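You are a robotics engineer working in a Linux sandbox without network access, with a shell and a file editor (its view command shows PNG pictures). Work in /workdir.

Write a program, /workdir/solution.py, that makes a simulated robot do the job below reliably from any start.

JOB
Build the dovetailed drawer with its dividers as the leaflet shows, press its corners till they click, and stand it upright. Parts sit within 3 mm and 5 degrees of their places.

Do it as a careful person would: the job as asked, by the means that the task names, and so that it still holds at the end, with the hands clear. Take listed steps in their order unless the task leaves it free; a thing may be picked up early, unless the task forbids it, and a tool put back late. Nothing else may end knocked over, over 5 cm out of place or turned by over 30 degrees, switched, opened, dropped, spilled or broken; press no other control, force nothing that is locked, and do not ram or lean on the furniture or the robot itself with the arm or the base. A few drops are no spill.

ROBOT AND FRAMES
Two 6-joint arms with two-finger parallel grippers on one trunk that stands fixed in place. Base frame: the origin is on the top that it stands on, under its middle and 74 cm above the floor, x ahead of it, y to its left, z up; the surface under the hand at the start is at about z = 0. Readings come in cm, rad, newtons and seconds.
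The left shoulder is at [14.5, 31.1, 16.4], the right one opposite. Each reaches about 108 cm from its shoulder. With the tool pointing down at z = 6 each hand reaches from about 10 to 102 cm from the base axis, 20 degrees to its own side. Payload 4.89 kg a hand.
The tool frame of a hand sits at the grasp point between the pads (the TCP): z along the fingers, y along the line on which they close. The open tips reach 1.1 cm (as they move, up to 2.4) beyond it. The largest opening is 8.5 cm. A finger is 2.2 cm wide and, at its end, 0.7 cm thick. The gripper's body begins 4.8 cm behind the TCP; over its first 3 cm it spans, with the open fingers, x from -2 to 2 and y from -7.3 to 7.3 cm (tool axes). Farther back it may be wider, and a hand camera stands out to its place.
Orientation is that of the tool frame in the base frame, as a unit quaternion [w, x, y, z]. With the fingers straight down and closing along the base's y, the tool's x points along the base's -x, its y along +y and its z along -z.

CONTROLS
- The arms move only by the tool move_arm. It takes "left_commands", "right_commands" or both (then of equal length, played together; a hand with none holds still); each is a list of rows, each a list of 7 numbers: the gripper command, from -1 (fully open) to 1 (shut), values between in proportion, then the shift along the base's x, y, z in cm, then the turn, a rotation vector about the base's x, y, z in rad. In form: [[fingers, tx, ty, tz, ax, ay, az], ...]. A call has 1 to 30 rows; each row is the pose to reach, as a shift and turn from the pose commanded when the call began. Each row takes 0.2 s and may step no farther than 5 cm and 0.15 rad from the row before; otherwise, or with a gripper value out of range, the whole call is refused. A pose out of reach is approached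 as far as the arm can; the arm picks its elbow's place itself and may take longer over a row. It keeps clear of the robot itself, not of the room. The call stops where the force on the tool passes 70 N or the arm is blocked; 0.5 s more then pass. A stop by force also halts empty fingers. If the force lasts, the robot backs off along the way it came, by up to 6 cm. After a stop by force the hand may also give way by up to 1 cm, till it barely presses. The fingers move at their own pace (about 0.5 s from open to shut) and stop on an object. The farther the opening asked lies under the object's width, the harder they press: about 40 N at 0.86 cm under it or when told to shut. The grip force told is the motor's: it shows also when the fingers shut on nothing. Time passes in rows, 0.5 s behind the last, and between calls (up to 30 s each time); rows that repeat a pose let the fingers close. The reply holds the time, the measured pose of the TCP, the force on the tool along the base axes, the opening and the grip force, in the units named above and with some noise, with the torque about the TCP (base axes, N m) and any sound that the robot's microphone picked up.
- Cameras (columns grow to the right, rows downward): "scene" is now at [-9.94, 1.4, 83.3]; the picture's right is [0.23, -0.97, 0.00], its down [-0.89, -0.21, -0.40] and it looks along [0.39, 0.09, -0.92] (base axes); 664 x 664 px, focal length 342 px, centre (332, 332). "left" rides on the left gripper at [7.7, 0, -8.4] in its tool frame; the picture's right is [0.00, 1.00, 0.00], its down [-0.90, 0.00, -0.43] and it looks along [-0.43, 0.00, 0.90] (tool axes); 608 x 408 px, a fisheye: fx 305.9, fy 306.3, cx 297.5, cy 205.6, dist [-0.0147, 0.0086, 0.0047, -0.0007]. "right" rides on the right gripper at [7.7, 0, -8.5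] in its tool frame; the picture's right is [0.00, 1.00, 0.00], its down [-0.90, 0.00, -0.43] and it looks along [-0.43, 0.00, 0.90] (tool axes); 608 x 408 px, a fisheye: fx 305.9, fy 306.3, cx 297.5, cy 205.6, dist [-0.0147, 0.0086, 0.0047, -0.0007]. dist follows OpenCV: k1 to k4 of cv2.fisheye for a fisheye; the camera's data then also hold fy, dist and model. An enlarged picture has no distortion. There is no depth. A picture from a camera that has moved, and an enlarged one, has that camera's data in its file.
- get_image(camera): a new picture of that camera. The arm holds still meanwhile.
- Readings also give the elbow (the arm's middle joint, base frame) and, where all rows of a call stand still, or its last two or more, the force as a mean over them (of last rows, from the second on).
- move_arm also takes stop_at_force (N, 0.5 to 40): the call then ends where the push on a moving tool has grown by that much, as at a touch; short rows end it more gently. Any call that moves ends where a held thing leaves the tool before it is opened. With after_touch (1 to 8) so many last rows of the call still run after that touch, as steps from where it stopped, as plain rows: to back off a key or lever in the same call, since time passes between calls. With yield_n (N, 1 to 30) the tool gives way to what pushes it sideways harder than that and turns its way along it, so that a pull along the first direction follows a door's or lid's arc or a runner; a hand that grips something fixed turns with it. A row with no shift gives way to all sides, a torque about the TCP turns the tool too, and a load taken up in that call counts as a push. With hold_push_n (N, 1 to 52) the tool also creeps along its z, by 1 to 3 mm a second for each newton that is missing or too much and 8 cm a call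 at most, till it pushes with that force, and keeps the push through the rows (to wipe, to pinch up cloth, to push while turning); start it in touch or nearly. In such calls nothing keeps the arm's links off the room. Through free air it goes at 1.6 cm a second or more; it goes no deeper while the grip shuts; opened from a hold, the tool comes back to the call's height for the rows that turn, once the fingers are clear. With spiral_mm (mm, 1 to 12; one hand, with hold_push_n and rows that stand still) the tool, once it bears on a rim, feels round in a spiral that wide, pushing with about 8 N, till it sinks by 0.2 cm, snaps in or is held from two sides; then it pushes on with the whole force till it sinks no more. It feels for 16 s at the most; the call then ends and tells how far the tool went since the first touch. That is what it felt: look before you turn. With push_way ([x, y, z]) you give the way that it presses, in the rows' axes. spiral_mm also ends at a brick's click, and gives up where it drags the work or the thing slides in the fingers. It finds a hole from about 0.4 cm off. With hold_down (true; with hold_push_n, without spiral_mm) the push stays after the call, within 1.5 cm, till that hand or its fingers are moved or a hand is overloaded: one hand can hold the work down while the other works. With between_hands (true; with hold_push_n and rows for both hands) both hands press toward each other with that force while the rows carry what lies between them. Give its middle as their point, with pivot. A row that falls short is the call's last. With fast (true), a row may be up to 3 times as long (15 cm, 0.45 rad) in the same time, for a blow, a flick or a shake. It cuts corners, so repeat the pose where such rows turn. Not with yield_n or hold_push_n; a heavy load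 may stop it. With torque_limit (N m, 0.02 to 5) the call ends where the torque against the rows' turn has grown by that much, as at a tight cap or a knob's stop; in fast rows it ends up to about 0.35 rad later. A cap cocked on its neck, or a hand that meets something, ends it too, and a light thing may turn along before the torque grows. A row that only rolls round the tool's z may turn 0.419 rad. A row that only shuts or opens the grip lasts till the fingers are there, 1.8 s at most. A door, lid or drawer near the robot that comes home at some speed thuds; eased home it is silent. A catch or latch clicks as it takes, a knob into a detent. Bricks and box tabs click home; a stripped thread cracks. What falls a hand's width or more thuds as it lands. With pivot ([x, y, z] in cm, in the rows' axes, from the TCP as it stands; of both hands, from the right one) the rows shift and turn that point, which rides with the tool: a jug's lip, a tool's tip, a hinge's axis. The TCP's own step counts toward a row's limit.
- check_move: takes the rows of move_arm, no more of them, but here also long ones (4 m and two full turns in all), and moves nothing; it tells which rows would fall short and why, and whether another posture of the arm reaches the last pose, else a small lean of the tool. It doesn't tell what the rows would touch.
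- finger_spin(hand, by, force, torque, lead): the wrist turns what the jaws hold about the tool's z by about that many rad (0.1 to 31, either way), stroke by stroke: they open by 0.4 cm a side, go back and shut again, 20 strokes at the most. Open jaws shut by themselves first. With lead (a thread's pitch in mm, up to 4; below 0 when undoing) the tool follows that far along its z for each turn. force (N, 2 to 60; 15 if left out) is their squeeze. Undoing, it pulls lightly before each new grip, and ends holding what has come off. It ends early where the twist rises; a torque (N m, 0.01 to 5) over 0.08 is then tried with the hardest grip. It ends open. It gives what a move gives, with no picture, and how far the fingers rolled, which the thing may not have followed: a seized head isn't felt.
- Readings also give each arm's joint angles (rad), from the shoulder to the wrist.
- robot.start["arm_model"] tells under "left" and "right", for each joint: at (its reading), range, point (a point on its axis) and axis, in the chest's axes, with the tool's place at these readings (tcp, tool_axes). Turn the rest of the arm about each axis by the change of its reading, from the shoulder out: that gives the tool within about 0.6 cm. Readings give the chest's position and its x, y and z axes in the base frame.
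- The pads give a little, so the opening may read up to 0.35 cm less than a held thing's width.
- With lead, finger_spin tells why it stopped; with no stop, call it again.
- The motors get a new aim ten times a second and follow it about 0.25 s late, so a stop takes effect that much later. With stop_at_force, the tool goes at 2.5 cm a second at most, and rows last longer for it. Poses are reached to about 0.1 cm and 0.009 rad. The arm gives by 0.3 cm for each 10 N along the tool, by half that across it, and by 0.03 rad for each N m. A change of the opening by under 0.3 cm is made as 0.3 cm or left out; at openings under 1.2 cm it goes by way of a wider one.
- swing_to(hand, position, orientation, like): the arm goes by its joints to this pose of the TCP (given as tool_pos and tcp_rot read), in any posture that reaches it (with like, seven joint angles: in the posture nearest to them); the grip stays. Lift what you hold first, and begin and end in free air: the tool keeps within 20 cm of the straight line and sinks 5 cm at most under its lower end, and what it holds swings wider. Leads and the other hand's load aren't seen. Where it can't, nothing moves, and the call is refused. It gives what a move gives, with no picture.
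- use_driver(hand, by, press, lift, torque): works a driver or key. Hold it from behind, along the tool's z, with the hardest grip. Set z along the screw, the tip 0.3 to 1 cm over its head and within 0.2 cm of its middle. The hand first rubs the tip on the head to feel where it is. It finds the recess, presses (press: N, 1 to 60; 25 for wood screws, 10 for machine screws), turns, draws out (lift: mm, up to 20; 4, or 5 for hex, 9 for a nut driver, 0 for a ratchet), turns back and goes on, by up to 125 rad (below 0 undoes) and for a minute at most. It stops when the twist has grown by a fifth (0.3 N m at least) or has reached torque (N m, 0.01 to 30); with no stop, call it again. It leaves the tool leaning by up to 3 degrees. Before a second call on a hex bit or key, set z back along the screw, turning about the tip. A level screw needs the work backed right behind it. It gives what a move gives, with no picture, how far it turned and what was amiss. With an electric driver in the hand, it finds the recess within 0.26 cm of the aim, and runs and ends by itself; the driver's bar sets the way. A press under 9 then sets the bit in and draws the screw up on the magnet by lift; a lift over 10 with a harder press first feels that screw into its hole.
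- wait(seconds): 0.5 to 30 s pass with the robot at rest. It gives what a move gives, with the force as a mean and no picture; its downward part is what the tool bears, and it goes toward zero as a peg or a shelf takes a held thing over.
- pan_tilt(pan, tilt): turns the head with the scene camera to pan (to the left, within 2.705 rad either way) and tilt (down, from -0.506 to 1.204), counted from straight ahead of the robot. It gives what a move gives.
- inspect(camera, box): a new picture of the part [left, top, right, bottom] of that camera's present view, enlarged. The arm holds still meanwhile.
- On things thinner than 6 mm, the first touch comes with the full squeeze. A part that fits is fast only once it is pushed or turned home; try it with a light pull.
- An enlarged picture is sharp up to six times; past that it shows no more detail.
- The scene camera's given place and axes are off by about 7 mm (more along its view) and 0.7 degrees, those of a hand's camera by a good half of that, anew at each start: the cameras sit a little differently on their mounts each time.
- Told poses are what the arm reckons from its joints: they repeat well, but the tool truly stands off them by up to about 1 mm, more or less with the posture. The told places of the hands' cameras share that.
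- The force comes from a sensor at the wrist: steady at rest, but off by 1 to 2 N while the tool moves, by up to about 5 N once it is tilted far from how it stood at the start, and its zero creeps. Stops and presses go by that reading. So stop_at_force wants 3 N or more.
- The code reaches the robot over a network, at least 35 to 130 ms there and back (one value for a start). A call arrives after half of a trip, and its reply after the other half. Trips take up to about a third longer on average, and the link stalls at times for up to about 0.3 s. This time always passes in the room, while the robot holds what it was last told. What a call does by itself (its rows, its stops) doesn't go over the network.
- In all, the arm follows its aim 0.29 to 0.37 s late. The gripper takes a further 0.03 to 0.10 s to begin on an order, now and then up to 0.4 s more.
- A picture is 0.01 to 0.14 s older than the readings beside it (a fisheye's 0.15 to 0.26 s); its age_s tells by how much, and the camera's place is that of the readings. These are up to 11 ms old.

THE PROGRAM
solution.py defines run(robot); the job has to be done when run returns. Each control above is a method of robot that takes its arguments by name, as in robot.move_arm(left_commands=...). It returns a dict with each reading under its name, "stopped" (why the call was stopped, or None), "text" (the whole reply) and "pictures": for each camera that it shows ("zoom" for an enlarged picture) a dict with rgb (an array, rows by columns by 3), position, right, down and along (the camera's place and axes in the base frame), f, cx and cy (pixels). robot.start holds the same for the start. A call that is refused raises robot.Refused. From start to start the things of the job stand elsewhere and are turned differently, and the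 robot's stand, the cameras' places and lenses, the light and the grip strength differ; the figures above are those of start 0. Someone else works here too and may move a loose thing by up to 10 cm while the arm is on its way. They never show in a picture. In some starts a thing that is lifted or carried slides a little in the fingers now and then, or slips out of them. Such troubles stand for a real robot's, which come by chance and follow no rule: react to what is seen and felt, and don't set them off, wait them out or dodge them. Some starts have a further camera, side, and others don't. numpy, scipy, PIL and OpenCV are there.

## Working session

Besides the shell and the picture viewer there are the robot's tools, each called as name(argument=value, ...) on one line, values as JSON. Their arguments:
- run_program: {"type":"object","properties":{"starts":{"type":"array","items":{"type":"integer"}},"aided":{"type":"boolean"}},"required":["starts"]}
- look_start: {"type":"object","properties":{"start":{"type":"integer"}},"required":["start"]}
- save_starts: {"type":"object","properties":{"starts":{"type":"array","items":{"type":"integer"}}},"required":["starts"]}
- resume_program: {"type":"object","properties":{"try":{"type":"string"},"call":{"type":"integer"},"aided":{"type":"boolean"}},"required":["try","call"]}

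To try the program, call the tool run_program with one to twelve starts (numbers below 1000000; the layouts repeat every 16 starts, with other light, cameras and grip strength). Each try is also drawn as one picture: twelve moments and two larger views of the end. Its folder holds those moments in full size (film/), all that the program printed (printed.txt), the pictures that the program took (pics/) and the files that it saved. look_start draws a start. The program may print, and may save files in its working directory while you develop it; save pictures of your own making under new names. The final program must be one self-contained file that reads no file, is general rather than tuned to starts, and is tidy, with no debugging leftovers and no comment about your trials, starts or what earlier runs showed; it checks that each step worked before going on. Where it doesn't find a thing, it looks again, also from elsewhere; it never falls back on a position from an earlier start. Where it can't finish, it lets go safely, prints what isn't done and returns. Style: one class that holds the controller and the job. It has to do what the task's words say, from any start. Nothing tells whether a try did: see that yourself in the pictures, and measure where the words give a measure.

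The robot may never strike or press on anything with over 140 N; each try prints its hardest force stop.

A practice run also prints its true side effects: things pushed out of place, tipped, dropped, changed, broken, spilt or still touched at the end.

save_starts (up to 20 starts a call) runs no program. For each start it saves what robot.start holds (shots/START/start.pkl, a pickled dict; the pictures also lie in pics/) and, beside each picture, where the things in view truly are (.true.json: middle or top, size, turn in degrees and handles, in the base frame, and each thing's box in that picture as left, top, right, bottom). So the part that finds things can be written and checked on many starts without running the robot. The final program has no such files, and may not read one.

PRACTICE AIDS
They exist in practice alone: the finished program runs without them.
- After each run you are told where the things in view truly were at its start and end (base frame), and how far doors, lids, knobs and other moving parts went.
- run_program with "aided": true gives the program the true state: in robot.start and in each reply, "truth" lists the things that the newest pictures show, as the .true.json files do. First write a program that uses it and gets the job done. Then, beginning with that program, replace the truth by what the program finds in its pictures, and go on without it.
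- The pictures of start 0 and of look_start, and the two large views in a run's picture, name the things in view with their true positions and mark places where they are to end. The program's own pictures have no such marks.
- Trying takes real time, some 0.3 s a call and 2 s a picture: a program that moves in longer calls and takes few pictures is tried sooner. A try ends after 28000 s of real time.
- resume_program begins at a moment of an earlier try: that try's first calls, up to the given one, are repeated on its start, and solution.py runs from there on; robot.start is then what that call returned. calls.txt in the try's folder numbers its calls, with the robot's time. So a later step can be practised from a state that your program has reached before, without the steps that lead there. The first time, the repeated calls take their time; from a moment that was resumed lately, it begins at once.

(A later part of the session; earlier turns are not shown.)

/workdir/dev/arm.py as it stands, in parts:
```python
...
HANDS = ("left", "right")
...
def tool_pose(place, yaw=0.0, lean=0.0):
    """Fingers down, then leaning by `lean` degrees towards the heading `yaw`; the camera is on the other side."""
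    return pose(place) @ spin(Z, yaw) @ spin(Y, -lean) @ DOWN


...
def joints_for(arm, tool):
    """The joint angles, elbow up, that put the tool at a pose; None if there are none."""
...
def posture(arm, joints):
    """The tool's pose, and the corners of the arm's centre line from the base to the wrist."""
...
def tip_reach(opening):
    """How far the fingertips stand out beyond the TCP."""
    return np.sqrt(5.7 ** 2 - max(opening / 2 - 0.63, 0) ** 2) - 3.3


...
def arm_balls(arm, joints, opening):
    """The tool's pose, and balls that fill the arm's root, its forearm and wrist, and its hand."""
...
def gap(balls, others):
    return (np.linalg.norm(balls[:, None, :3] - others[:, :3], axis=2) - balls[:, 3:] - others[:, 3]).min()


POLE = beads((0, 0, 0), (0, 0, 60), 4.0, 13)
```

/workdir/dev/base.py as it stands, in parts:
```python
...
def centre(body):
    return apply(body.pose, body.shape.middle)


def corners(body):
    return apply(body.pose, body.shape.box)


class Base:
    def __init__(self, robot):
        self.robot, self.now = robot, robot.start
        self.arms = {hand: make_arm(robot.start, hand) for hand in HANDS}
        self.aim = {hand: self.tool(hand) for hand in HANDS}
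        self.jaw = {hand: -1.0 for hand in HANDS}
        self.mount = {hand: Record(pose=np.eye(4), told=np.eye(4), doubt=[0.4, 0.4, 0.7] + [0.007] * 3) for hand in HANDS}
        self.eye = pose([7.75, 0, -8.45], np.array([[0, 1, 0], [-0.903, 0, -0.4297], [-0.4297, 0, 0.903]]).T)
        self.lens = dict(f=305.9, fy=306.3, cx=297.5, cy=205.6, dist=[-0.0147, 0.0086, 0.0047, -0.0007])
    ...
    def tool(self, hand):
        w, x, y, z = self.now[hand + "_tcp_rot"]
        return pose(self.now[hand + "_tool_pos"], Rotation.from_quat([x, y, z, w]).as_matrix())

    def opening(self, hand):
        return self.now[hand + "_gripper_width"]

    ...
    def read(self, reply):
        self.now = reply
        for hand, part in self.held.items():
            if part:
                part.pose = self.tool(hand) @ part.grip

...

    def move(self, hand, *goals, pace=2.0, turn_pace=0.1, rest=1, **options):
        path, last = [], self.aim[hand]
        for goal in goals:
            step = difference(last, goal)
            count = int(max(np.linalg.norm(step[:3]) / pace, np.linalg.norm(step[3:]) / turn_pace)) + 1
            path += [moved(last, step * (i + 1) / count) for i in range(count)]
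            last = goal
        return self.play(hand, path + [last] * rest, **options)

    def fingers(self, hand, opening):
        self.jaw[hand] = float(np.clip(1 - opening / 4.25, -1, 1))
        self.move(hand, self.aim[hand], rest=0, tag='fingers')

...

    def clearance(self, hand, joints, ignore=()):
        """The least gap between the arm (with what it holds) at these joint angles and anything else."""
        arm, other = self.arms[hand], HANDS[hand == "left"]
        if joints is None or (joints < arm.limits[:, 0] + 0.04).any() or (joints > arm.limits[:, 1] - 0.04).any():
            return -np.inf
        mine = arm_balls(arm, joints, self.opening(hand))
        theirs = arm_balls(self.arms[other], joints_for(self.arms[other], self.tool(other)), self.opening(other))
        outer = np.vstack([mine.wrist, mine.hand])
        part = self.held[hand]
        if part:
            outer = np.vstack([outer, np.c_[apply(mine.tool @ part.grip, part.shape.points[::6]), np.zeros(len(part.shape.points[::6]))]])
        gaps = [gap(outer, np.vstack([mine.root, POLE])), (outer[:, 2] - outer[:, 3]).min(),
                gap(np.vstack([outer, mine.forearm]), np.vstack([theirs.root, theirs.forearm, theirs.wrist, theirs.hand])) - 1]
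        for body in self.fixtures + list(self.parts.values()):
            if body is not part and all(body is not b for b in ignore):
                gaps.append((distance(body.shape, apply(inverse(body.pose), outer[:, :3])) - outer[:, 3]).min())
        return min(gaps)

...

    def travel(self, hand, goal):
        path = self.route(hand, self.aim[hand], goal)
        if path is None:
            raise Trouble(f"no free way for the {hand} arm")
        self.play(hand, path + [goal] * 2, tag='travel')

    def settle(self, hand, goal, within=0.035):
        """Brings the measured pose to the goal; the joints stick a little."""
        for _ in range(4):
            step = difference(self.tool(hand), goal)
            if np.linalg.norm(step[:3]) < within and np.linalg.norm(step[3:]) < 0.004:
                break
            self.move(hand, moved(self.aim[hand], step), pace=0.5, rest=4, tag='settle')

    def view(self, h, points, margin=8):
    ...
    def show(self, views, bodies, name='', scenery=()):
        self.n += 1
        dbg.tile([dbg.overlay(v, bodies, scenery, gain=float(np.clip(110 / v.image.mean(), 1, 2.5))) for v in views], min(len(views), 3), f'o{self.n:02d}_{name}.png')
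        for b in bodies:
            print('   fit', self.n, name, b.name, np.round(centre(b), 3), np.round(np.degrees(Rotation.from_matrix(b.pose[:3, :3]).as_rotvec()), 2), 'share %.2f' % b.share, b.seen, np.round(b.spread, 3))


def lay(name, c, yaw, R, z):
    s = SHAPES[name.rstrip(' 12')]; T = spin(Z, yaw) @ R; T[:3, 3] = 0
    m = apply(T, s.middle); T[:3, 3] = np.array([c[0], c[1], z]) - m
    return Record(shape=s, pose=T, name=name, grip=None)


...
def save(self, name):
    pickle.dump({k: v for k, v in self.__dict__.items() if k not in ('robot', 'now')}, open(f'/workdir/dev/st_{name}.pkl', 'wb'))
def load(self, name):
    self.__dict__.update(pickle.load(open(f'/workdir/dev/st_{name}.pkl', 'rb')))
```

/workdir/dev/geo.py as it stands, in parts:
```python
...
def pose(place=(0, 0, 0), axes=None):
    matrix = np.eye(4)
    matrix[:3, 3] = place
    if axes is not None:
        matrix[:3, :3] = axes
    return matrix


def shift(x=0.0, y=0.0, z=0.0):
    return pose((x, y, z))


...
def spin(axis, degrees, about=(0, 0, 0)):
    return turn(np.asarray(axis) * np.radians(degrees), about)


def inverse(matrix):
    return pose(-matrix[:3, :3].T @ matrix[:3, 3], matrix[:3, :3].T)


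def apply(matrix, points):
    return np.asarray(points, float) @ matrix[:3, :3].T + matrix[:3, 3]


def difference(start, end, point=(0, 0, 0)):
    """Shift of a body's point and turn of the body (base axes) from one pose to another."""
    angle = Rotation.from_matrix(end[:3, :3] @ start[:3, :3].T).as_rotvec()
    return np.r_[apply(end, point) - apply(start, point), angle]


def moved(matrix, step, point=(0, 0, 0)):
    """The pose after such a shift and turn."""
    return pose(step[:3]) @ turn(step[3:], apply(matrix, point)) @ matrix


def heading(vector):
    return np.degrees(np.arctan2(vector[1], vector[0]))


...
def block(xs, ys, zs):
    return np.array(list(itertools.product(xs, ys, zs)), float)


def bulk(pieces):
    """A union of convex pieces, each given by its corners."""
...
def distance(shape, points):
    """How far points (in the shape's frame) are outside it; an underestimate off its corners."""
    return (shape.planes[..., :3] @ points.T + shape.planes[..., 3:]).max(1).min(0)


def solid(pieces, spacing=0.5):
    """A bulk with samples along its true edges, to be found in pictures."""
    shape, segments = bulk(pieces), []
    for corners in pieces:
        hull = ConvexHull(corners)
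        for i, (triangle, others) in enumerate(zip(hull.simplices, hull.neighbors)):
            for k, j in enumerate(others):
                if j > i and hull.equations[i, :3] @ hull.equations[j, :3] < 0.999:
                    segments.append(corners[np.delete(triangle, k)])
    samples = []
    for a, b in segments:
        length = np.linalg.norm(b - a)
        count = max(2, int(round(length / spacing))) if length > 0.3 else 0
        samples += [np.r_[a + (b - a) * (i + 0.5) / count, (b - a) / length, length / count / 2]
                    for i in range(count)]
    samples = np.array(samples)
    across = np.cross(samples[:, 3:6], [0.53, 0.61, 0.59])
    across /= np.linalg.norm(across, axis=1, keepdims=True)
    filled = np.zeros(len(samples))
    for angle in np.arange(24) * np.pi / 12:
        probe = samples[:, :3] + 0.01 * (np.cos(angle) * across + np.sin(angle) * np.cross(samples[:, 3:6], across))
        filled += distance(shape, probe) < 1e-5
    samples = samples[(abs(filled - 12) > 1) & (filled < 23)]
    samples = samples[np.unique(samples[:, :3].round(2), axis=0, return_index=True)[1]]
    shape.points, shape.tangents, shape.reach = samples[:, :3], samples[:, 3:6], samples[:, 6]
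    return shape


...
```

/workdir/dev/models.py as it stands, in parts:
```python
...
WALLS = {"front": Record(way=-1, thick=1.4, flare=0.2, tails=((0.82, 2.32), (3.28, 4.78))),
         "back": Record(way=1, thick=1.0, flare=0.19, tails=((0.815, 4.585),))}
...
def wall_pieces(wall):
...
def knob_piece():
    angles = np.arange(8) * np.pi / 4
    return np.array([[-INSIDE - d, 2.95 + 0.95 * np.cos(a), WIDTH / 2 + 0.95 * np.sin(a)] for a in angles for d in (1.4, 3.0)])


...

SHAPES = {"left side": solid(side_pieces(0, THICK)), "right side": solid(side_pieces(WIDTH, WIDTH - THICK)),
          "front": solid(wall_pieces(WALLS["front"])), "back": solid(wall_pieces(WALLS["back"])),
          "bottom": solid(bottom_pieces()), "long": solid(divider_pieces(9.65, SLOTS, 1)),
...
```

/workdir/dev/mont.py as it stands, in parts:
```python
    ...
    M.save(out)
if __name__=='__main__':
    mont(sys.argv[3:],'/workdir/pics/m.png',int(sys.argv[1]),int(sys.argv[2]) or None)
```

View /workdir/pics/m.png

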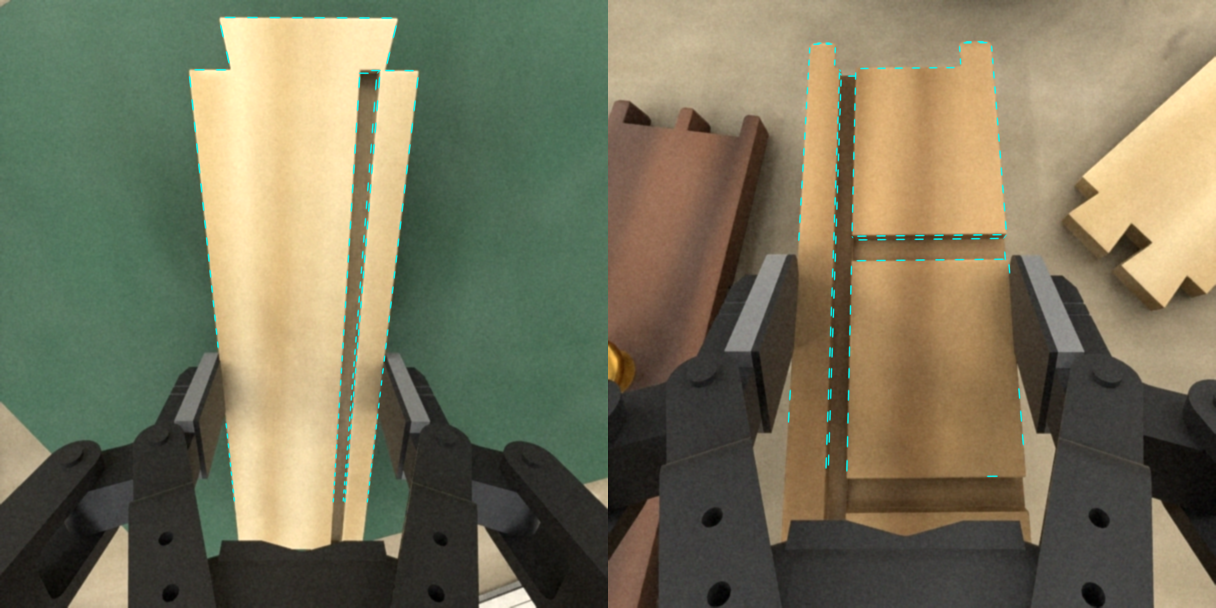

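View /workdir/runs/012_start0/o07_hover.png

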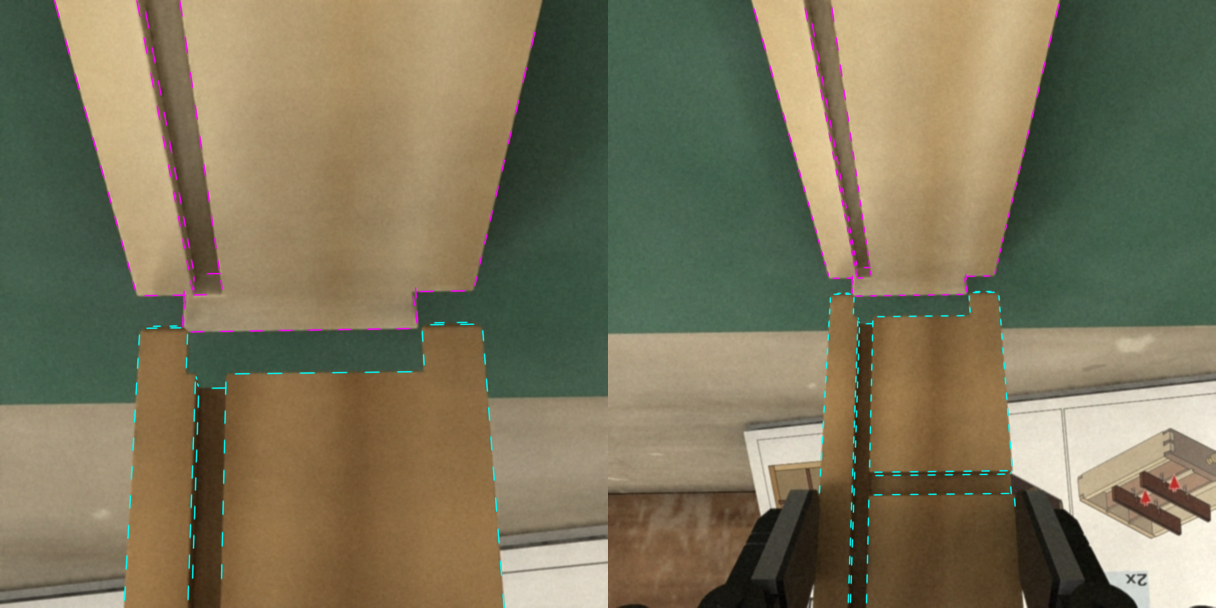

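```bash
cd /workdir; cat > solution.py <<'EOF'
import sys,os,pickle,itertools
sys.path.insert(0,'/workdir/dev')
from base import *
np.set_printoptions(precision=3,suppress=True,linewidth=170)
def run(robot):
    s=Base(robot); I=np.eye(4); h='left'; load(s,'a')
    side,b=s.parts['left side'],s.parts['back']
    def look(name):
        side.doubt=[.3,.3,.02,.003,.003,.02]; b.doubt=[.1,.1,.1,.01,.01,.01]
        v=s.view(h,apply(side.pose,block((7,11),(0,5.6),(0,4))),20); v2=s.view(h,apply(side.pose,block((2,11),(0,5.6),(0,10))),20)
        fit([v,v2],[b,side]); s.show([v,v2],[b,side],name)
        print('rel',difference(side.pose,b.pose,(9.8,2.8,.5)))
        if s.held[h]: b.grip=inverse(s.tool(h))@b.pose
    s.settle(h,shift(z=1.2)@side.pose@inverse(b.grip))
    look('hover2')
    s.settle(h,shift(z=1.2)@side.pose@inverse(b.grip))
    z0=(side.pose@inverse(b.grip))[2,3]; print('home z',z0)
    s.move(h,shift(z=-1.5)@s.aim[h],pace=.1,stop_at_force=5,tag='down')
    look('in')
    for k in range(5):
        s.move(h,shift(z=-.15)@s.aim[h],pace=.1,rest=2,tag='press')
        if abs(s.now[h+'_force'][2])>22: break
    print(s.now['text'])
    look('pressed')
    save(s,'b')
EOF
```

```text
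(no output)
```

resume_program(try="012_start0", call=78)

```text
start 0: the program ran to its end; ended at 169 s after 20 calls; force stops 0; side effects: trinket back is still touched; picture: runs/013_start0/film.png
truly, at the start (base frame, cm): left drawer side middle [31.9, 9.3, 0.7], turned 156.0 degrees; drawer bottom middle [45.2, -27.3, 9.9], turned 101.0 degrees; long divider middle [21.2, -14.1, 2.9], turned 13.0 degrees; short divider middle [22.8, -21.5, 2.9], turned 13.0 degrees; long divider middle [22.0, -17.8, 2.9], turned 13.0 degrees; short divider middle [23.7, -25.2, 2.9], turned 13.0 degrees; drawer front middle [30.4, 31.5, 1.5], turned -86.0 degrees; drawer back middle [29.2, 40.9, 0.5], turned -84.0 degrees; right drawer side middle [25.7, 57.0, 0.5], turned 140.0 degrees; drawer leaflet middle [62.9, 20.1, 13.3], turned -76.0 degrees; bottom holder middle [45.0, -27.3, 1.7], turned 11.0 degrees; carpenter pencil middle [70.0, 52.0, 0.4], turned 75.0 degrees; board holder middle [22.4, -19.6, 1.4], turned -77.0 degrees
truly, at the end (base frame, cm): left drawer side middle [31.9, 9.1, 0.7], turned 0.0 degrees; drawer bottom middle [45.2, -27.3, 9.9], turned 101.0 degrees; long divider middle [21.2, -14.1, 2.9], turned 13.0 degrees; short divider middle [22.8, -21.5, 2.9], turned 13.0 degrees; long divider middle [22.0, -17.8, 2.9], turned 13.0 degrees; short divider middle [23.7, -25.2, 2.9], turned 13.0 degrees; drawer front middle [30.4, 31.5, 1.5], turned -86.0 degrees; drawer back middle [41.9, 9.1, 9.7], turned 0.0 degrees; right drawer side middle [17.3, 54.7, 0.5], turned 137.0 degrees; drawer leaflet middle [62.9, 20.1, 13.3], turned -76.0 degrees; board holder middle [22.4, -19.6, 1.4], turned -77.0 degrees; bottom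 holder middle [45.0, -27.3, 1.7], turned 11.0 degrees
0.18, -0.44, 0.05] w5.59  
 153.1 l settle p[40.18, 9.06, 10.6] e[0.07, -0.02, 0.02] F[-2.9, -1.0, -0.5] T[0.18, -0.38, 0.06] w5.59  
 154.9 l settle p[40.08, 9.02, 10.58] e[0.03, -0.05, 0.04] F[-2.4, -1.1, -1.1] T[0.2, -0.38, 0.07] w5.59  
 156.6 l settle p[40.16, 9.12, 10.51] e[0.07, 0.03, -0.01] F[-2.6, -0.7, -0.9] T[0.17, -0.38, 0.04] w5.59  
home z 9.360433694055255
 160.0 l down p[40.15, 9.11, 9.54] e[0.06, 0.02, 0.52] F[-2.9, -0.6, -0.1] T[0.17, -0.48, 0.04] w5.59 stopped in row 14 (left hand): the force 
   fit 9 in back [41.921  9.048  9.843] [ 0.15 -0.01  0.1 ] share 0.72 188 [0.026 0.009 0.011 0.001 0.004 0.006]
   fit 9 in left side [31.917  9.007  0.712] [0.01 0.01 0.43] share 0.83 158 [0.021 0.009 0.013 0.002 0.002 0.001]
rel [ 0.006 -0.01   0.183  0.002 -0.    -0.006]
 162.5 l press p[40.14, 9.11, 9.53] e[-0.01, 0.0, 0.14] F[-3.0, -0.8, 2.3] T[0.18, -0.5, 0.05] w5.59  
 164.0 l press p[40.12, 9.11, 9.51] e[-0.03, 0.0, 0.27] F[-3.6, -0.3, 7.8] T[0.18, -0.55, 0.05] w5.59  
 165.5 l press p[40.08, 9.11, 9.5] e[-0.07, 0.0, 0.41] F[-3.4, 0.0, 10.3] T[0.21, -0.65, 0.04] w5.59  
 166.9 l press p[40.12, 9.12, 9.38] e[-0.03, 0.01, 0.44] F[-0.6, 0.0, 12.1] T[0.22, -0.57, 0.09] w5.59  {'heard': 'snap'}
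 168.4 l press p[40.13, 9.12, 9.37] e[-0.02, 0.01, 0.58] F[-3.2, 0.0, 15.4] T[0.24, -0.62, 0.08] w5.59  
clock: 168.4
left_tool_pos: [40.13, 9.12, 9.37]
left_tcp_rot: [0.396, 0.0, 0.918, 0.001]
left_force: [-3.2, 0.0, 15.4]
left_mean force: [-3.17, 0.0, 15.31]
left_ft_torque: [0.24, -0.62, 0.08]
left_gripper_width: 5.59
left_grasp_force: 40.1
left_joint angles: [0.733, 0.321, 0.0, 2.482, 3.47, 2.082, 0.553]
left_elbow: [15.5, 32.51, 56.7]
right_tool_pos: [31.94, -54.94, 29.98]
right_tcp_rot: [-0.001, -0.001, 1.0, 0.002]
right_force: [0.0, 0.3, 0.0]
right_mean force: [-0.01, 0.36, 0.19]
right_ft_torque: [-0.05, -0.02, 0.0]
right_gripper_width: 8.51
right_grasp_force: 0.0
right_joint angles: [-0.942, -0.581, 0.0, 2.094, 1.51, 1.571, -0.946]
right_elbow: [-7.09, -22.69, 51.91]
left joints allow a turn about the tool's z of: [3.491, -2.443]
chest position: [0.01, 0.01, 16.4]
chest axes: [[1.0, 0.0, 0.0002], [0.0, 1.0, 0.0], [-0.0002, 0.0, 1.0]]
head pan, tilt: [0.227, 1.159]
   fit 10 pressed back [41.914  9.097  9.706] [-0.06  0.16  0.27] share 0.75 194 [0.024 0.009 0.01  0.001 0.004 0.007]
   fit 10 pressed left side [31.874  9.011  0.704] [0.04 0.05 0.43] share 0.85 154 [0.021 0.009 0.012 0.002 0.002 0.001]
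rel [ 0.016  0.001  0.062 -0.002  0.002 -0.003]
```

```bash
cd /workdir; cut -c1-220 runs/013_start0/printed.txt | head -40
```

```text
 143.9 l settle p[40.08, 8.97, 10.34] e[0.0, -0.04, 0.0] F[-3.6, -1.4, -1.2] T[0.24, -0.52, 0.11] w5.59  
 145.6 l settle p[40.14, 9.07, 10.32] e[0.05, 0.0, -0.0] F[-2.7, -2.1, -0.6] T[0.28, -0.38, 0.17] w5.59  
 147.2 l settle p[40.09, 9.03, 10.35] e[0.05, 0.0, 0.02] F[-2.8, -1.4, 0.1] T[0.17, -0.45, 0.08] w5.59  
 148.9 l settle p[40.08, 9.0, 10.33] e[0.04, -0.03, 0.02] F[-3.4, -1.1, -1.5] T[0.15, -0.5, 0.04] w5.59  
   fit 8 hover2 back [41.882  8.977 10.594] [0.74 0.15 0.11] share 0.76 201 [0.031 0.01  0.011 0.001 0.004 0.006]
   fit 8 hover2 left side [31.905  8.987  0.696] [0.02 0.11 0.27] share 0.87 170 [0.021 0.009 0.013 0.002 0.002 0.001]
rel [-0.047  0.059  0.969  0.013  0.001 -0.003]
 151.4 l settle p[40.1, 9.04, 10.52] e[0.02, -0.04, -0.02] F[-2.5, -0.9, -1.4] T[0.18, -0.44, 0.05] w5.59  
 153.1 l settle p[40.18, 9.06, 10.6] e[0.07, -0.02, 0.02] F[-2.9, -1.0, -0.5] T[0.18, -0.38, 0.06] w5.59  
 154.9 l settle p[40.08, 9.02, 10.58] e[0.03, -0.05, 0.04] F[-2.4, -1.1, -1.1] T[0.2, -0.38, 0.07] w5.59  
 156.6 l settle p[40.16, 9.12, 10.51] e[0.07, 0.03, -0.01] F[-2.6, -0.7, -0.9] T[0.17, -0.38, 0.04] w5.59  
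home z 9.360433694055255
 160.0 l down p[40.15, 9.11, 9.54] e[0.06, 0.02, 0.52] F[-2.9, -0.6, -0.1] T[0.17, -0.48, 0.04] w5.59 stopped in row 14 (left hand): the force 
   fit 9 in back [41.921  9.048  9.843] [ 0.15 -0.01  0.1 ] share 0.72 188 [0.026 0.009 0.011 0.001 0.004 0.006]
   fit 9 in left side [31.917  9.007  0.712] [0.01 0.01 0.43] share 0.83 158 [0.021 0.009 0.013 0.002 0.002 0.001]
rel [ 0.006 -0.01   0.183  0.002 -0.    -0.006]
 162.5 l press p[40.14, 9.11, 9.53] e[-0.01, 0.0, 0.14] F[-3.0, -0.8, 2.3] T[0.18, -0.5, 0.05] w5.59  
 164.0 l press p[40.12, 9.11, 9.51] e[-0.03, 0.0, 0.27] F[-3.6, -0.3, 7.8] T[0.18, -0.55, 0.05] w5.59  
 165.5 l press p[40.08, 9.11, 9.5] e[-0.07, 0.0, 0.41] F[-3.4, 0.0, 10.3] T[0.21, -0.65, 0.04] w5.59  
 166.9 l press p[40.12, 9.12, 9.38] e[-0.03, 0.01, 0.44] F[-0.6, 0.0, 12.1] T[0.22, -0.57, 0.09] w5.59  {'heard': 'snap'}
 168.4 l press p[40.13, 9.12, 9.37] e[-0.02, 0.01, 0.58] F[-3.2, 0.0, 15.4] T[0.24, -0.62, 0.08] w5.59  
clock: 168.4
left_tool_pos: [40.13, 9.12, 9.37]
left_tcp_rot: [0.396, 0.0, 0.918, 0.001]
left_force: [-3.2, 0.0, 15.4]
left_mean force: [-3.17, 0.0, 15.31]
left_ft_torque: [0.24, -0.62, 0.08]
left_gripper_width: 5.59
left_grasp_force: 40.1
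left_joint angles: [0.733, 0.321, 0.0, 2.482, 3.47, 2.082, 0.553]
left_elbow: [15.5, 32.51, 56.7]
right_tool_pos: [31.94, -54.94, 29.98]
right_tcp_rot: [-0.001, -0.001, 1.0, 0.002]
right_force: [0.0, 0.3, 0.0]
right_mean force: [-0.01, 0.36, 0.19]
right_ft_torque: [-0.05, -0.02, 0.0]
right_gripper_width: 8.51
right_grasp_force: 0.0
right_joint angles: [-0.942, -0.581, 0.0, 2.094, 1.51, 1.571, -0.946]
right_elbow: [-7.09, -22.69, 51.91]
```

```bash
cd /workdir; tail -1 runs/013_start0/calls.txt; cat > solution.py <<'EOF'
import sys,os,pickle,itertools
sys.path.insert(0,'/workdir/dev')
from base import *
np.set_printoptions(precision=3,suppress=True,linewidth=170)
def run(robot):
    s=Base(robot); I=np.eye(4); h='left'; load(s,'b')
    side,back,b=s.parts['left side'],s.parts['back'],s.parts['front']
    s.move(h,s.tool(h),pace=.3); s.fingers(h,7.5); s.held[h]=None
    s.move(h,s.aim[h]@shift(z=-9),rest=3)
    side.doubt=[.3,.3,.02,.003,.003,.02]; back.doubt=[.1,.1,.1,.02,.02,.02]
    v=s.view(h,apply(side.pose,block((-2,11),(0,5.6),(0,19))),20); fit([v],[back,side]); s.show([v],[back,side],'free')
    print('rel',difference(side.pose,back.pose,(9.8,2.8,.5)))
    c=centre(b); yaw=heading(b.pose[:3,2])
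    s.travel(h,tool_pose([c[0]+4,c[1],16],yaw,-10))
    v=s.view(h,corners(b),20); b.doubt=[.02,.5,.5,.05,.004,.004]; fit([v],[b],radii=(.35,.2,.12,.07,.05)); s.show([v],[b],'front')
    c=centre(b); yaw=heading(b.pose[:3,2]); g=c-2.5*b.pose[:3,2]
    s.fingers(h,6.8)
    s.travel(h,tool_pose([g[0],g[1],5],yaw,-45))
    s.move(h,tool_pose([g[0],g[1],2.3],yaw,-45),pace=.5,stop_at_force=6)
    s.fingers(h,0)
    b.grip=inverse(s.tool(h))@b.pose; s.held[h]=b
    s.travel(h,shift(z=4)@side.pose@inverse(b.grip))
    s.move(h,shift(z=1.5)@side.pose@inverse(b.grip),pace=1,rest=3)
    def look(name):
        side.doubt=[.3,.3,.02,.003,.003,.02]; b.doubt=[.1,.1,.1,.01,.01,.01]
        v=s.view(h,apply(side.pose,block((-11,-8),(0,5.6),(0,4))),20); v2=s.view(h,apply(side.pose,block((-11,-2),(0,5.6),(0,10))),20)
        fit([v,v2],[b,side],[back]); s.show([v,v2],[b,side],name,[back])
        print('rel',difference(side.pose,b.pose,(-10,2.8,.5)))
        if s.held[h]: b.grip=inverse(s.tool(h))@b.pose
    look('hover')
    s.move(h,shift(z=1.2)@side.pose@inverse(b.grip),pace=.3,rest=4)
    look('hover')
    z0=(side.pose@inverse(b.grip))[2,3]; print('home z',z0)
    s.move(h,shift(z=-1.5)@s.aim[h],pace=.1,stop_at_force=5,tag='down')
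    for k in range(8):
        s.move(h,shift(z=-.2)@s.aim[h],pace=.1,rest=2,tag='press')
        if abs(s.now[h+'_force'][2])>35 or 'heard' in s.now: break
    look('pressed')
    s.move(h,s.tool(h),pace=.3); s.fingers(h,7.5); s.held[h]=None
    s.move(h,s.aim[h]@shift(z=-4),rest=3)
    # observer view of the frame
    s.travel(h,side.pose@tool_pose([0,12,20],90,-45))
    v=s.view(h,apply(side.pose,block((-11,11),(0,5.6),(0,19))),20)
    for p in (b,back): p.doubt=[.2,.2,.2,.02,.02,.02]
    fit([v],[b,back,side]); s.show([v],[b,back,side],'frame')
    print('rel',difference(side.pose,b.pose,(-10,2.8,18.5)),difference(side.pose,back.pose,(10,2.8,18.5)))
    save(s,'c')
EOF
```

```text
98 168.6 s inspect
```

resume_program(try="013_start0", call=98)

```text
start 0: the program crashed; ended at 186 s after 10 calls; force stops 0; side effects: trinket front is still touched; picture: runs/014_start0/film.png
truly, at the start (base frame, cm): left drawer side middle [31.9, 9.3, 0.7], turned 156.0 degrees; drawer bottom middle [45.2, -27.3, 9.9], turned 101.0 degrees; long divider middle [21.2, -14.1, 2.9], turned 13.0 degrees; short divider middle [22.8, -21.5, 2.9], turned 13.0 degrees; long divider middle [22.0, -17.8, 2.9], turned 13.0 degrees; short divider middle [23.7, -25.2, 2.9], turned 13.0 degrees; drawer front middle [30.4, 31.5, 1.5], turned -86.0 degrees; drawer back middle [29.2, 40.9, 0.5], turned -84.0 degrees; right drawer side middle [25.7, 57.0, 0.5], turned 140.0 degrees; drawer leaflet middle [62.9, 20.1, 13.3], turned -76.0 degrees; bottom holder middle [45.0, -27.3, 1.7], turned 11.0 degrees; carpenter pencil middle [70.0, 52.0, 0.4], turned 75.0 degrees; board holder middle [22.4, -19.6, 1.4], turned -77.0 degrees
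truly, at the end (base frame, cm): left drawer side middle [31.9, 9.1, 0.7], turned 0.0 degrees; drawer bottom middle [45.2, -27.3, 9.9], turned 101.0 degrees; long divider middle [21.2, -14.1, 2.9], turned 13.0 degrees; short divider middle [22.8, -21.5, 2.9], turned 13.0 degrees; long divider middle [22.0, -17.8, 2.9], turned 13.0 degrees; short divider middle [23.7, -25.2, 2.9], turned 13.0 degrees; drawer front middle [30.4, 31.4, 1.5], turned -94.0 degrees; drawer back middle [41.9, 9.1, 9.7], turned 0.0 degrees; right drawer side middle [17.3, 54.7, 0.5], turned 137.0 degrees; drawer leaflet middle [62.9, 20.1, 13.3], turned -76.0 degrees; bottom holder middle [45.0, -27.3, 1.7], turned 11.0 degrees
 169.9 l  p[40.08, 9.11, 9.39] e[-0.05, -0.01, 0.01] F[-3.0, -0.8, 0.3] T[0.15, -0.42, 0.06] w5.59  
 171.0 l fingers p[40.08, 9.11, 9.38] e[-0.05, -0.01, 0.0] F[-2.6, -1.0, -0.5] T[0.19, -0.42, 0.07] w7.49  
 173.3 l  p[33.5, 9.1, 15.47] e[-0.07, 0.01, -0.07] F[-1.8, -0.4, -1.0] T[0.15, -0.4, -0.02] w7.49  
   fit 11 free back [41.765  9.088  9.76 ] [-0.05  0.52 -0.87] share 0.86 242 [0.024 0.012 0.014 0.001 0.004 0.012]
   fit 11 free left side [31.853  9.003  0.706] [0.02 0.03 0.47] share 0.93 113 [0.246 0.013 0.016 0.003 0.003 0.001]
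rel [-0.168 -0.003  0.11  -0.001  0.008 -0.023]
 178.9 l travel p[34.24, 31.46, 15.95] e[-0.03, -0.01, -0.05] F[-0.3, 1.3, -0.3] T[-0.18, -0.03, 0.04] w7.49  
   fit 12 front front [30.254 31.412  0.696] [ 1.07 89.94 -1.05] share 0.69 160 [0.017 0.013 0.017 0.004 0.003 0.001]
 180.3 l fingers p[34.24, 31.46, 15.96] e[-0.03, -0.01, -0.04] F[-0.1, 1.1, -0.3] T[-0.15, -0.01, 0.03] w6.8  
 182.6 l travel p[27.73, 31.44, 5.02] e[-0.03, -0.03, 0.02] F[-0.9, 1.6, 0.4] T[-0.17, -0.12, 0.19] w6.8  
 184.7 l  p[27.7, 31.44, 2.31] e[-0.06, -0.03, 0.01] F[-2.1, 1.5, 0.2] T[-0.18, -0.24, 0.19] w6.8  
 186.4 l fingers p[27.73, 31.44, 2.33] e[-0.03, -0.03, 0.03] F[-2.0, 1.8, 4.2] T[-0.09, -0.02, 0.17] w5.59  
Traceback (most recent call last):
  File "solution.py", line 22, in run
    s.travel(h,shift(z=4)@side.pose@inverse(b.grip))
    ~~~~~~~~^^^^^^^^^^^^^^^^^^^^^^^^^^^^^^^^^^^^^^^^
  File "/workdir/dev/base.py", line 133, in travel
    raise Trouble(f"no free way for the {hand} arm")
base.Trouble: no free way for the left arm
```

```bash
cd /workdir; cut -c1-200 runs/014_start0/printed.txt | head -16; tail -1 runs/014_start0/calls.txt
```

```text
 169.9 l  p[40.08, 9.11, 9.39] e[-0.05, -0.01, 0.01] F[-3.0, -0.8, 0.3] T[0.15, -0.42, 0.06] w5.59  
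 171.0 l fingers p[40.08, 9.11, 9.38] e[-0.05, -0.01, 0.0] F[-2.6, -1.0, -0.5] T[0.19, -0.42, 0.07] w7.49  
 173.3 l  p[33.5, 9.1, 15.47] e[-0.07, 0.01, -0.07] F[-1.8, -0.4, -1.0] T[0.15, -0.4, -0.02] w7.49  
   fit 11 free back [41.765  9.088  9.76 ] [-0.05  0.52 -0.87] share 0.86 242 [0.024 0.012 0.014 0.001 0.004 0.012]
   fit 11 free left side [31.853  9.003  0.706] [0.02 0.03 0.47] share 0.93 113 [0.246 0.013 0.016 0.003 0.003 0.001]
rel [-0.168 -0.003  0.11  -0.001  0.008 -0.023]
 178.9 l travel p[34.24, 31.46, 15.95] e[-0.03, -0.01, -0.05] F[-0.3, 1.3, -0.3] T[-0.18, -0.03, 0.04] w7.49  
   fit 12 front front [30.254 31.412  0.696] [ 1.07 89.94 -1.05] share 0.69 160 [0.017 0.013 0.017 0.004 0.003 0.001]
 180.3 l fingers p[34.24, 31.46, 15.96] e[-0.03, -0.01, -0.04] F[-0.1, 1.1, -0.3] T[-0.15, -0.01, 0.03] w6.8  
 182.6 l travel p[27.73, 31.44, 5.02] e[-0.03, -0.03, 0.02] F[-0.9, 1.6, 0.4] T[-0.17, -0.12, 0.19] w6.8  
 184.7 l  p[27.7, 31.44, 2.31] e[-0.06, -0.03, 0.01] F[-2.1, 1.5, 0.2] T[-0.18, -0.24, 0.19] w6.8  
 186.4 l fingers p[27.73, 31.44, 2.33] e[-0.03, -0.03, 0.03] F[-2.0, 1.8, 4.2] T[-0.09, -0.02, 0.17] w5.59  
Traceback (most recent call last):
108 186.4 s move_arm
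```

```bash
cd /workdir/dev; cat > t6.py <<'EOF'
from base import *
np.set_printoptions(precision=2,suppress=True,linewidth=170)
st=pickle.load(open('../shots/0/start.pkl','rb'))
s=Base(Record(start=dict(st))); load(s,'b'); s.now['right_tool_pos']=[32,-55,30]; s.now['left_gripper_width']=5.6
side,b=s.parts['left side'],s.parts['front']; h='left'
s.parts['back'].pose=side.pose
T=tool_pose([27.75,31.45,2.3],-1.3,-45); b.grip=inverse(T)@b.pose; s.held[h]=b
for z in (0,4,8,14,20):
  for G in (shift(z=z)@T,shift(z=z)@side.pose@inverse(b.grip)):
    q=joints_for(s.arms[h],G); m=arm_balls(s.arms[h],q,5.6)
    print(G[:3,3],q,s.clearance(h,q),gap(m.wrist,m.root),gap(m.hand,m.root),gap(m.wrist,POLE),posture(s.arms[h],q)[1][-2:].ravel())
EOF
python3 t6.py
```

```text
[27.75 31.45  2.3 ] [-0.06  0.19  2.32  1.73  1.63 -0.06] -5.329070518200751e-15 15.072811893654748 11.117189109031653 38.65263987069903 [37.79 30.61 26.47 44.86 31.06 19.41]
[20.48  8.84  7.15] [1.24 0.19 2.61 3.11 2.3  1.12] -0.6331233897479827 6.405693158218234 18.119602978390546 -0.6331233897479827 [ 0.26 17.7  21.23  3.39  8.7  24.27]
[27.75 31.45  6.3 ] [-0.06  0.09  2.29  1.59  1.63 -0.06] 3.999999999999984 16.110043691597873 11.128291523015204 38.632702199494 [37.79 30.61 30.47 44.86 31.06 23.41]
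[20.48  8.84 11.15] [1.24 0.02 2.58 2.91 2.3  1.12] -0.5031189903524496 7.409759885897326 19.381233838172804 -0.5031189903524496 [ 0.26 17.7  25.23  3.39  8.7  28.27]
[27.75 31.45 10.3 ] [-0.06  0.01  2.24  1.46  1.63 -0.06] 7.124289271705294 17.437094164230945 11.690644026811807 38.63332273309532 [37.79 30.61 34.47 44.86 31.06 27.41]
[20.48  8.84 15.15] [ 1.24 -0.11  2.53  2.73  2.3   1.12] -0.3884827944526883 8.9098080505529 20.388297740300963 -0.3884827944526883 [ 0.26 17.7  29.23  3.39  8.7  32.27]
[27.75 31.45 16.3 ] [-0.06 -0.09  2.14  1.27  1.63 -0.06] 5.452720711242133 19.462696199658538 10.616397486093515 38.63270219949401 [37.79 30.61 40.47 44.86 31.06 33.41]
[20.48  8.84 21.15] [ 1.24 -0.27  2.44  2.48  2.3   1.12] -0.5031189903524425 11.890385078366627 21.500657131189467 -0.5031189903524425 [ 0.26 17.7  35.23  3.39  8.7  38.27]
[27.75 31.45 22.3 ] [-0.06 -0.15  2.03  1.1   1.63 -0.06] 5.89937413947983 21.65978859337153 11.283341005572801 38.65263987069901 [37.79 30.61 46.47 44.86 31.06 39.41]
[20.48  8.84 27.15] [ 1.24 -0.37  2.33  2.27  2.3   1.12] -0.633123389747988 15.064778348122768 23.112825167719162 -0.633123389747988 [ 0.26 17.7  41.23  3.39  8.7  44.27]
```

```bash
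cd /workdir/dev; python3 - <<'EOF'
import re
s=open('geo.py').read()
s=s.replace('''def solid(pieces, spacing=0.5):
    """A bulk with samples along its true edges, to be found in pictures."""
    shape, segments = bulk(pieces), []
''','''def solid(pieces, rounded=(), spacing=0.5):
    """A bulk with samples along its true edges, to be found in pictures; its rounded pieces have no edges."""
    shape, segments = bulk(pieces), []
    shape.planes = bulk(pieces + list(rounded)).planes
''')
open('geo.py','w').write(s)
s=open('models.py').read()
s=s.replace('''solid(wall_pieces(WALLS["front"]))''','''solid(wall_pieces(WALLS["front"]), [knob_piece()])''')
open('models.py','w').write(s)
s=open('base.py').read()
a=s.index('    def clearance'); b=s.index('    def travel')
s=s[:a]+'''    def room(self, hand, tool, bodies, opening, load=None):
        """The least gap between the arm, with its tool at this pose, and itself, the other arm or the bodies."""
        arm, other = self.arms[hand], HANDS[hand == "left"]
        joints = joints_for(arm, tool)
        if joints is None or (joints < arm.limits[:, 0] + 0.05).any() or (joints > arm.limits[:, 1] - 0.05).any():
            return -np.inf
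        mine = arm_balls(arm, joints, opening)
        outer = np.vstack([mine.wrist, mine.hand])
        if (outer[:, 2] - outer[:, 3]).min() < -0.1 or abs(np.cos(joints[4])) > 0.93:
            return -np.inf
        gaps = [gap(outer, np.vstack([mine.root, POLE]))]
        if load is not None:
            outer = np.vstack([outer, np.c_[apply(tool @ load.grip, load.shape.points[::6]), 0 * load.shape.reach[::6]]])
            gaps.append((outer[:, 2] - outer[:, 3]).min())
        for body in bodies:
            if hasattr(body, "balls"):
                gaps.append(gap(np.vstack([outer, mine.forearm]), body.balls))
            else:
                gaps.append((distance(body.shape, apply(inverse(body.pose), outer[:, :3])) - outer[:, 3]).min())
        return min(gaps)

    def obstacles(self, hand, *apart):
        """All that stands in this hand's way, the other arm included, but for the given parts."""
        other = HANDS[hand == "left"]
        arm = arm_balls(self.arms[other], joints_for(self.arms[other], self.tool(other)), self.opening(other))
        balls = np.vstack([arm.root, arm.forearm, arm.wrist, arm.hand]) + [0, 0, 0, 0.5]
        return [Record(balls=balls)] + self.things(self.held[hand], *apart)

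    def things(self, *apart):
        return [b for b in self.fixtures + list(self.parts.values()) if all(b is not p for p in apart)]

    def route(self, hand, goal):
        """Poses that lead to the goal by the joints, as low as the things in the way allow."""
        arm, start, bodies = self.arms[hand], self.aim[hand], self.obstacles(hand)

        def room(tool):
            return min(self.room(hand, tool, bodies, self.opening(hand), self.held[hand]), tool[2, 3] - 2.4)

        if room(goal) < 0:
            return None
        leaving, arriving = (min(2.5, room(p) - 0.3) for p in (start, goal))
        for level in (0, 8, 14, 20, 26, 32, 38, 44):
            high = [shift(z=max(level - p[2, 3], 0)) @ p for p in (start, goal)]
            ends = [joints_for(arm, p) for p in high]
            if any(q is None for q in ends):
                continue
            probes = [posture(arm, q)[0] for q in np.linspace(*ends, 9)]
            longest = max(max(np.linalg.norm(d[:3]) / 3.0, np.linalg.norm(d[3:]) / 0.11)
                          for d in map(difference, probes, probes[1:]))
            across = [posture(arm, q)[0] for q in np.linspace(*ends, int(8 * longest) + 2)[1:]]
            path = between(start, high[0], 2.5) + across + between(high[1], goal, 2.5)
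            needed = [min(2.5, leaving + 0.4 * i, arriving + 0.4 * (len(path) - 1 - i)) for i in range(len(path))]
            if all(room(p) >= least for p, least in zip(path, needed)):
                return path
        return None

'''+s[b:]
s=s.replace("path = self.route(hand, self.aim[hand], goal)","path = self.route(hand, goal)")
s=s.replace('''            step = difference(last, goal)
            count = int(max(np.linalg.norm(step[:3]) / pace, np.linalg.norm(step[3:]) / turn_pace)) + 1
            path += [moved(last, step * (i + 1) / count) for i in range(count)]
''','''            path += between(last, goal, pace)
''').replace("pace=2.0, turn_pace=0.1, rest=1","pace=2.0, rest=1").replace("self.move(hand, self.aim[hand], rest=0, tag='fingers')","self.move(hand, self.aim[hand], tag='fingers')")
s=s.replace('''class Base:''','''def between(start, goal, pace):
    """Evenly spaced poses after the start, up to the goal, no more than `pace` cm apart."""
    step = difference(start, goal)
    count = int(np.ceil(max(np.linalg.norm(step[:3]) / pace, np.linalg.norm(step[3:]) / 0.1) - 1e-6))
    return [moved(start, step * (i + 1) / count) for i in range(count)]


class Base:''')
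open('base.py','w').write(s)
EOF
cat > truth.py <<'EOF'
import json,glob,pickle
from base import *
MATS={0:(30.5,11.7),1:(32.5,0),2:(32,10.5),3:(30.6,.8),4:(31.4,9.4),5:(26,-4.2),6:(32.2,0),7:(32.1,0),8:(26.9,-9.8),9:(33.1,10.1),10:(30.5,18.8),11:(33,9.5),12:(33.6,-9.8),13:(31.8,0),14:(30,19.6),15:(32,.4)}
def things(n):
    out=[]
    for f in sorted(glob.glob(f'/workdir/shots/{n}/pics/*.true.json')):
        for t in json.load(open(f))['things']:
            if not any(t['name']==u['name'] and t['centre']==u['centre'] for u in out): out.append(t)
    return out
def bodies(ts):
    I=np.eye(4); parts={}; fix=[]
    for t in sorted(ts,key=lambda t:-t['centre'][1]):
        n,c,y=t['name'],t['centre'],t['yaw']
        if n=='left drawer side': p=lay('left side',c,y,I,.7)
        elif n=='right drawer side': p=lay('right side',c,y,I,.5)
        elif n=='drawer front': p=lay('front',c,y+90,spin(Y,90),.7)
        elif n=='drawer back': p=lay('back',c,y+90,spin(Y,90),.5)
        elif n=='drawer bottom': p=lay('bottom',c,y,spin(X,1.2),9.85)
        elif 'divider' in n:
            k=n.split()[0]; p=lay(k+(' 2' if k+' 1' in parts else ' 1'),c,y,I,2.9)
        elif n=='drawer leaflet':
            fix.append(Record(shape=bulk([np.vstack([block((-21,21),(-9.65,9.65),[0]),block((-21,21),[0],[26.5])])]),pose=shift(c[0],c[1])@spin(Z,y))); continue
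        else: continue
        parts[p.name]=p
    return parts,fix
if __name__=='__main__':
    for n in range(16):
        ts=things(n); print(n,MATS[n],' '.join('%s(%.0f,%.0f,%.0f)'%(t['name'].replace('drawer ','').replace(' ','')[:7],*t['centre'][:2],t['yaw']) for t in sorted(ts,key=lambda t:t['name']) if 'divider' not in t['name'] and 'pencil' not in t['name'] and 'bottom h' not in t['name']))
EOF
python3 truth.py
```

```text
0 (30.5, 11.7) boardho(22,-20,-77) back(29,41,-84) bottom(45,-27,101) front(30,32,-86) leaflet(63,20,-76) leftsid(32,9,156) rightsi(26,57,140)
1 (32.5, 0) back(37,33,-90) bottom(61,-25,69) front(22,22,-93) leaflet(67,7,-88) leftsid(30,-3,150) rightsi(30,46,166)
2 (32, 10.5) back(32,44,-86) bottom(54,-24,65) front(29,31,-84) leaflet(66,20,-87) leftsid(19,12,145) rightsi(29,61,156)
3 (30.6, 0.8) boardho(28,-30,-61) back(25,35,-77) bottom(44,-34,93) front(24,22,-91) leaflet(63,-1,-96) leftsid(33,-4,-129) rightsi(37,47,172)
4 (31.4, 9.4) back(28,40,-96) bottom(46,-28,79) front(30,31,-81) leaflet(69,15,-90) leftsid(31,17,-4) rightsi(26,55,32)
5 (26, -4.2) back(36,25,-94) bottom(44,-38,91) front(33,17,-84) leaflet(64,-15,-88) leftsid(32,-8,-158) rightsi(23,38,13)
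6 (32.2, 0) back(27,34,-109) bottom(45,-32,108) front(35,21,-78) leaflet(67,-9,-89) leftsid(32,5,180) rightsi(46,50,-29)
7 (32.1, 0) back(35,34,-77) bottom(37,-38,61) front(26,19,-85) leaflet(66,-8,-96) leftsid(32,3,-4) rightsi(36,52,-165)
8 (26.9, -9.8) boardho(24,-38,-94) back(23,20,-93) bottom(44,-47,92) front(16,10,-88) leaflet(63,-11,-97) leftsid(33,-18,-48) rightsi(26,30,174)
9 (33.1, 10.1) boardho(20,-20,-89) back(32,42,-94) bottom(49,-22,97) front(38,33,-82) leaflet(64,14,-92) leftsid(30,12,166) rightsi(38,53,-163)
10 (30.5, 18.8) boardho(30,-11,-111) back(31,54,-86) bottom(53,-12,118) front(27,43,-83) leaflet(61,29,-71) leftsid(32,14,119) rightsi(25,71,-75)
11 (33, 9.5) boardho(22,-18,-57) back(26,41,-105) bottom(44,-20,90) front(34,31,-87) leaflet(67,8,-87) leftsid(40,14,-70) rightsi(28,59,-87)
12 (33.6, -9.8) back(27,25,-98) bottom(51,-41,75) front(31,12,-93) leaflet(70,-8,-90) leftsid(46,-16,-142) rightsi(26,37,-16)
13 (31.8, 0) boardho(27,-30,-68) back(24,30,-96) bottom(59,-27,110) front(22,20,-84) leaflet(64,11,-84) leftsid(27,-8,-54) rightsi(38,43,-153)
14 (30, 19.6) boardho(21,-4,-91) back(31,51,-92) bottom(49,-13,74) front(24,42,-88) leftsid(35,13,162) rightsi(25,66,128)
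15 (32, 0.4) boardho(30,-31,-80) back(30,30,-90) bottom(48,-27,71) front(34,21,-99) leaflet(70,-8,-89) leftsid(35,-4,-20) rightsi(34,46,-65)
```

```bash
cd /workdir/dev; cat > t7.py <<'EOF'
from truth import *
import time
def grasp(point,yaw,lean,width):
    return shift(z=1.1*abs(np.sin(np.radians(lean))))@tool_pose(point,yaw,lean)@shift(z=-tip_reach(width))
for n in range(16):
    st=pickle.load(open(f'../shots/{n}/start.pkl','rb'))
    s=Base(Record(start=dict(st))); s.parts,s.fixtures=bodies(things(n)); h='left'
    out=[]
    for w in ('back','front'):
        p=s.parts[w]; c=centre(p); yaw=heading(p.pose[:3,2])
        out.append(w+' '+' '.join('%5.1f'%s.room(h,grasp([*(c-2.5*p.pose[:3,2])[:2],.12],yaw,l,5.6),s.things(p,s.parts['left side']),6.8) for l in (-35,-45,-55)))
    p=s.parts['front']; c=centre(p); yaw=heading(p.pose[:3,2]); res=[]
    for l in (-35,-45,-55):
        g=inverse(p.pose)@grasp([*(c-2.5*p.pose[:3,2])[:2],.12],yaw,l,5.6)
        good=[]
        for psi in range(-100,50,10):
            best=-9
            for dx in (-3,0,3):
                for dy in (-8,-4,0,4,8):
                    site=lay('left side',np.add(MATS[n],(dx,dy)),psi,np.eye(4),.7)
                    if (abs(corners(site)[:,:2]-MATS[n])>[15,14]).any(): continue
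                    best=max(best,s.room(h,site.pose@g,[],5.6))
            good.append('%d'%min(best,9) if best>0 else '.')
        res.append(''.join(good))
    print(n,MATS[n],out,res)
EOF
time python3 t7.py
```

```text
0 (30.5, 11.7) ['back   1.5   1.1  -1.2', 'front   1.6   1.5  -0.1'] ['940......322...', '940......322...', '951.....0444222']
1 (32.5, 0) ['back   2.2   2.0  -0.5', 'front   4.1   3.5   2.6'] ['94....2422...28', '961..134330..27', '985214664431.26']
2 (32, 10.5) ['back   3.9   3.5   3.3', 'front   4.1   3.7   3.6'] ['950......212...', '951.....0322..0', '962.....2544222']
3 (30.6, 0.8) ['back   3.0   3.5   3.2', 'front   3.3   3.4   3.6'] ['83....1422...06', '940...24220..05', '9630.355332..05']
4 (31.4, 9.4) ['back   1.5   1.1   0.5', 'front   1.7   1.5   0.9'] ['94......0122..0', '950.....1223..0', '962.....3333111']
5 (26, -4.2) ['back   0.5   0.4   0.3', 'front   1.1   1.0   0.7'] ['50...2320...059', '72...322.....38', '953116540....26']
6 (32.2, 0) ['back   4.8   4.3   3.4', 'front   1.9   1.5   1.0'] ['94....2422...28', '961..134230..16', '985204654421.26']
7 (32.1, 0) ['back   4.7   4.8   4.9', 'front   3.2   3.3   3.3'] ['94....2422...28', '961..134230..16', '985204654421.26']
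8 (26.9, -9.8) ['back   1.4   1.1   0.5', 'front   1.9   1.5   0.9'] ['84101430...4599', '9643354....3499', '99766640...2379']
9 (33.1, 10.1) ['back   1.1   1.1   0.5', 'front   1.2   1.0  -1.4'] ['960.....0212..0', '961.....0322001', '973.....2545333']
10 (30.5, 18.8) ['back   1.8   1.5   0.8', 'front   2.1   2.1  -1.1'] ['840......0132.0', '940......012322', '952......133455']
11 (33, 9.5) ['back   1.8   1.6   1.3', 'front   1.0   0.9   0.7'] ['960.....0222..1', '961.....1323..1', '973....03544323']
12 (33.6, -9.8) ['back   2.2   2.1   2.1', 'front   3.8   3.5   3.2'] ['99644963...4599', '998669740.04599', '999999762125699']
13 (31.8, 0) ['back   1.5   1.1   0.5', 'front   1.9   1.5   0.9'] ['94....2422...18', '951..034220..16', '974204654420.26']
14 (30, 19.6) ['back   0.2   0.3   0.4', 'front   1.6   1.5   0.9'] ['83........2230.', '840.......22322', '951......144455']
15 (32, 0.4) ['back   0.8   0.8   0.5', 'front   1.5   1.5   0.9'] ['94....1422...17', '951..034320..16', '974104564431.16']
real	0m5.074s
user	0m4.871s
sys	0m0.118s
```

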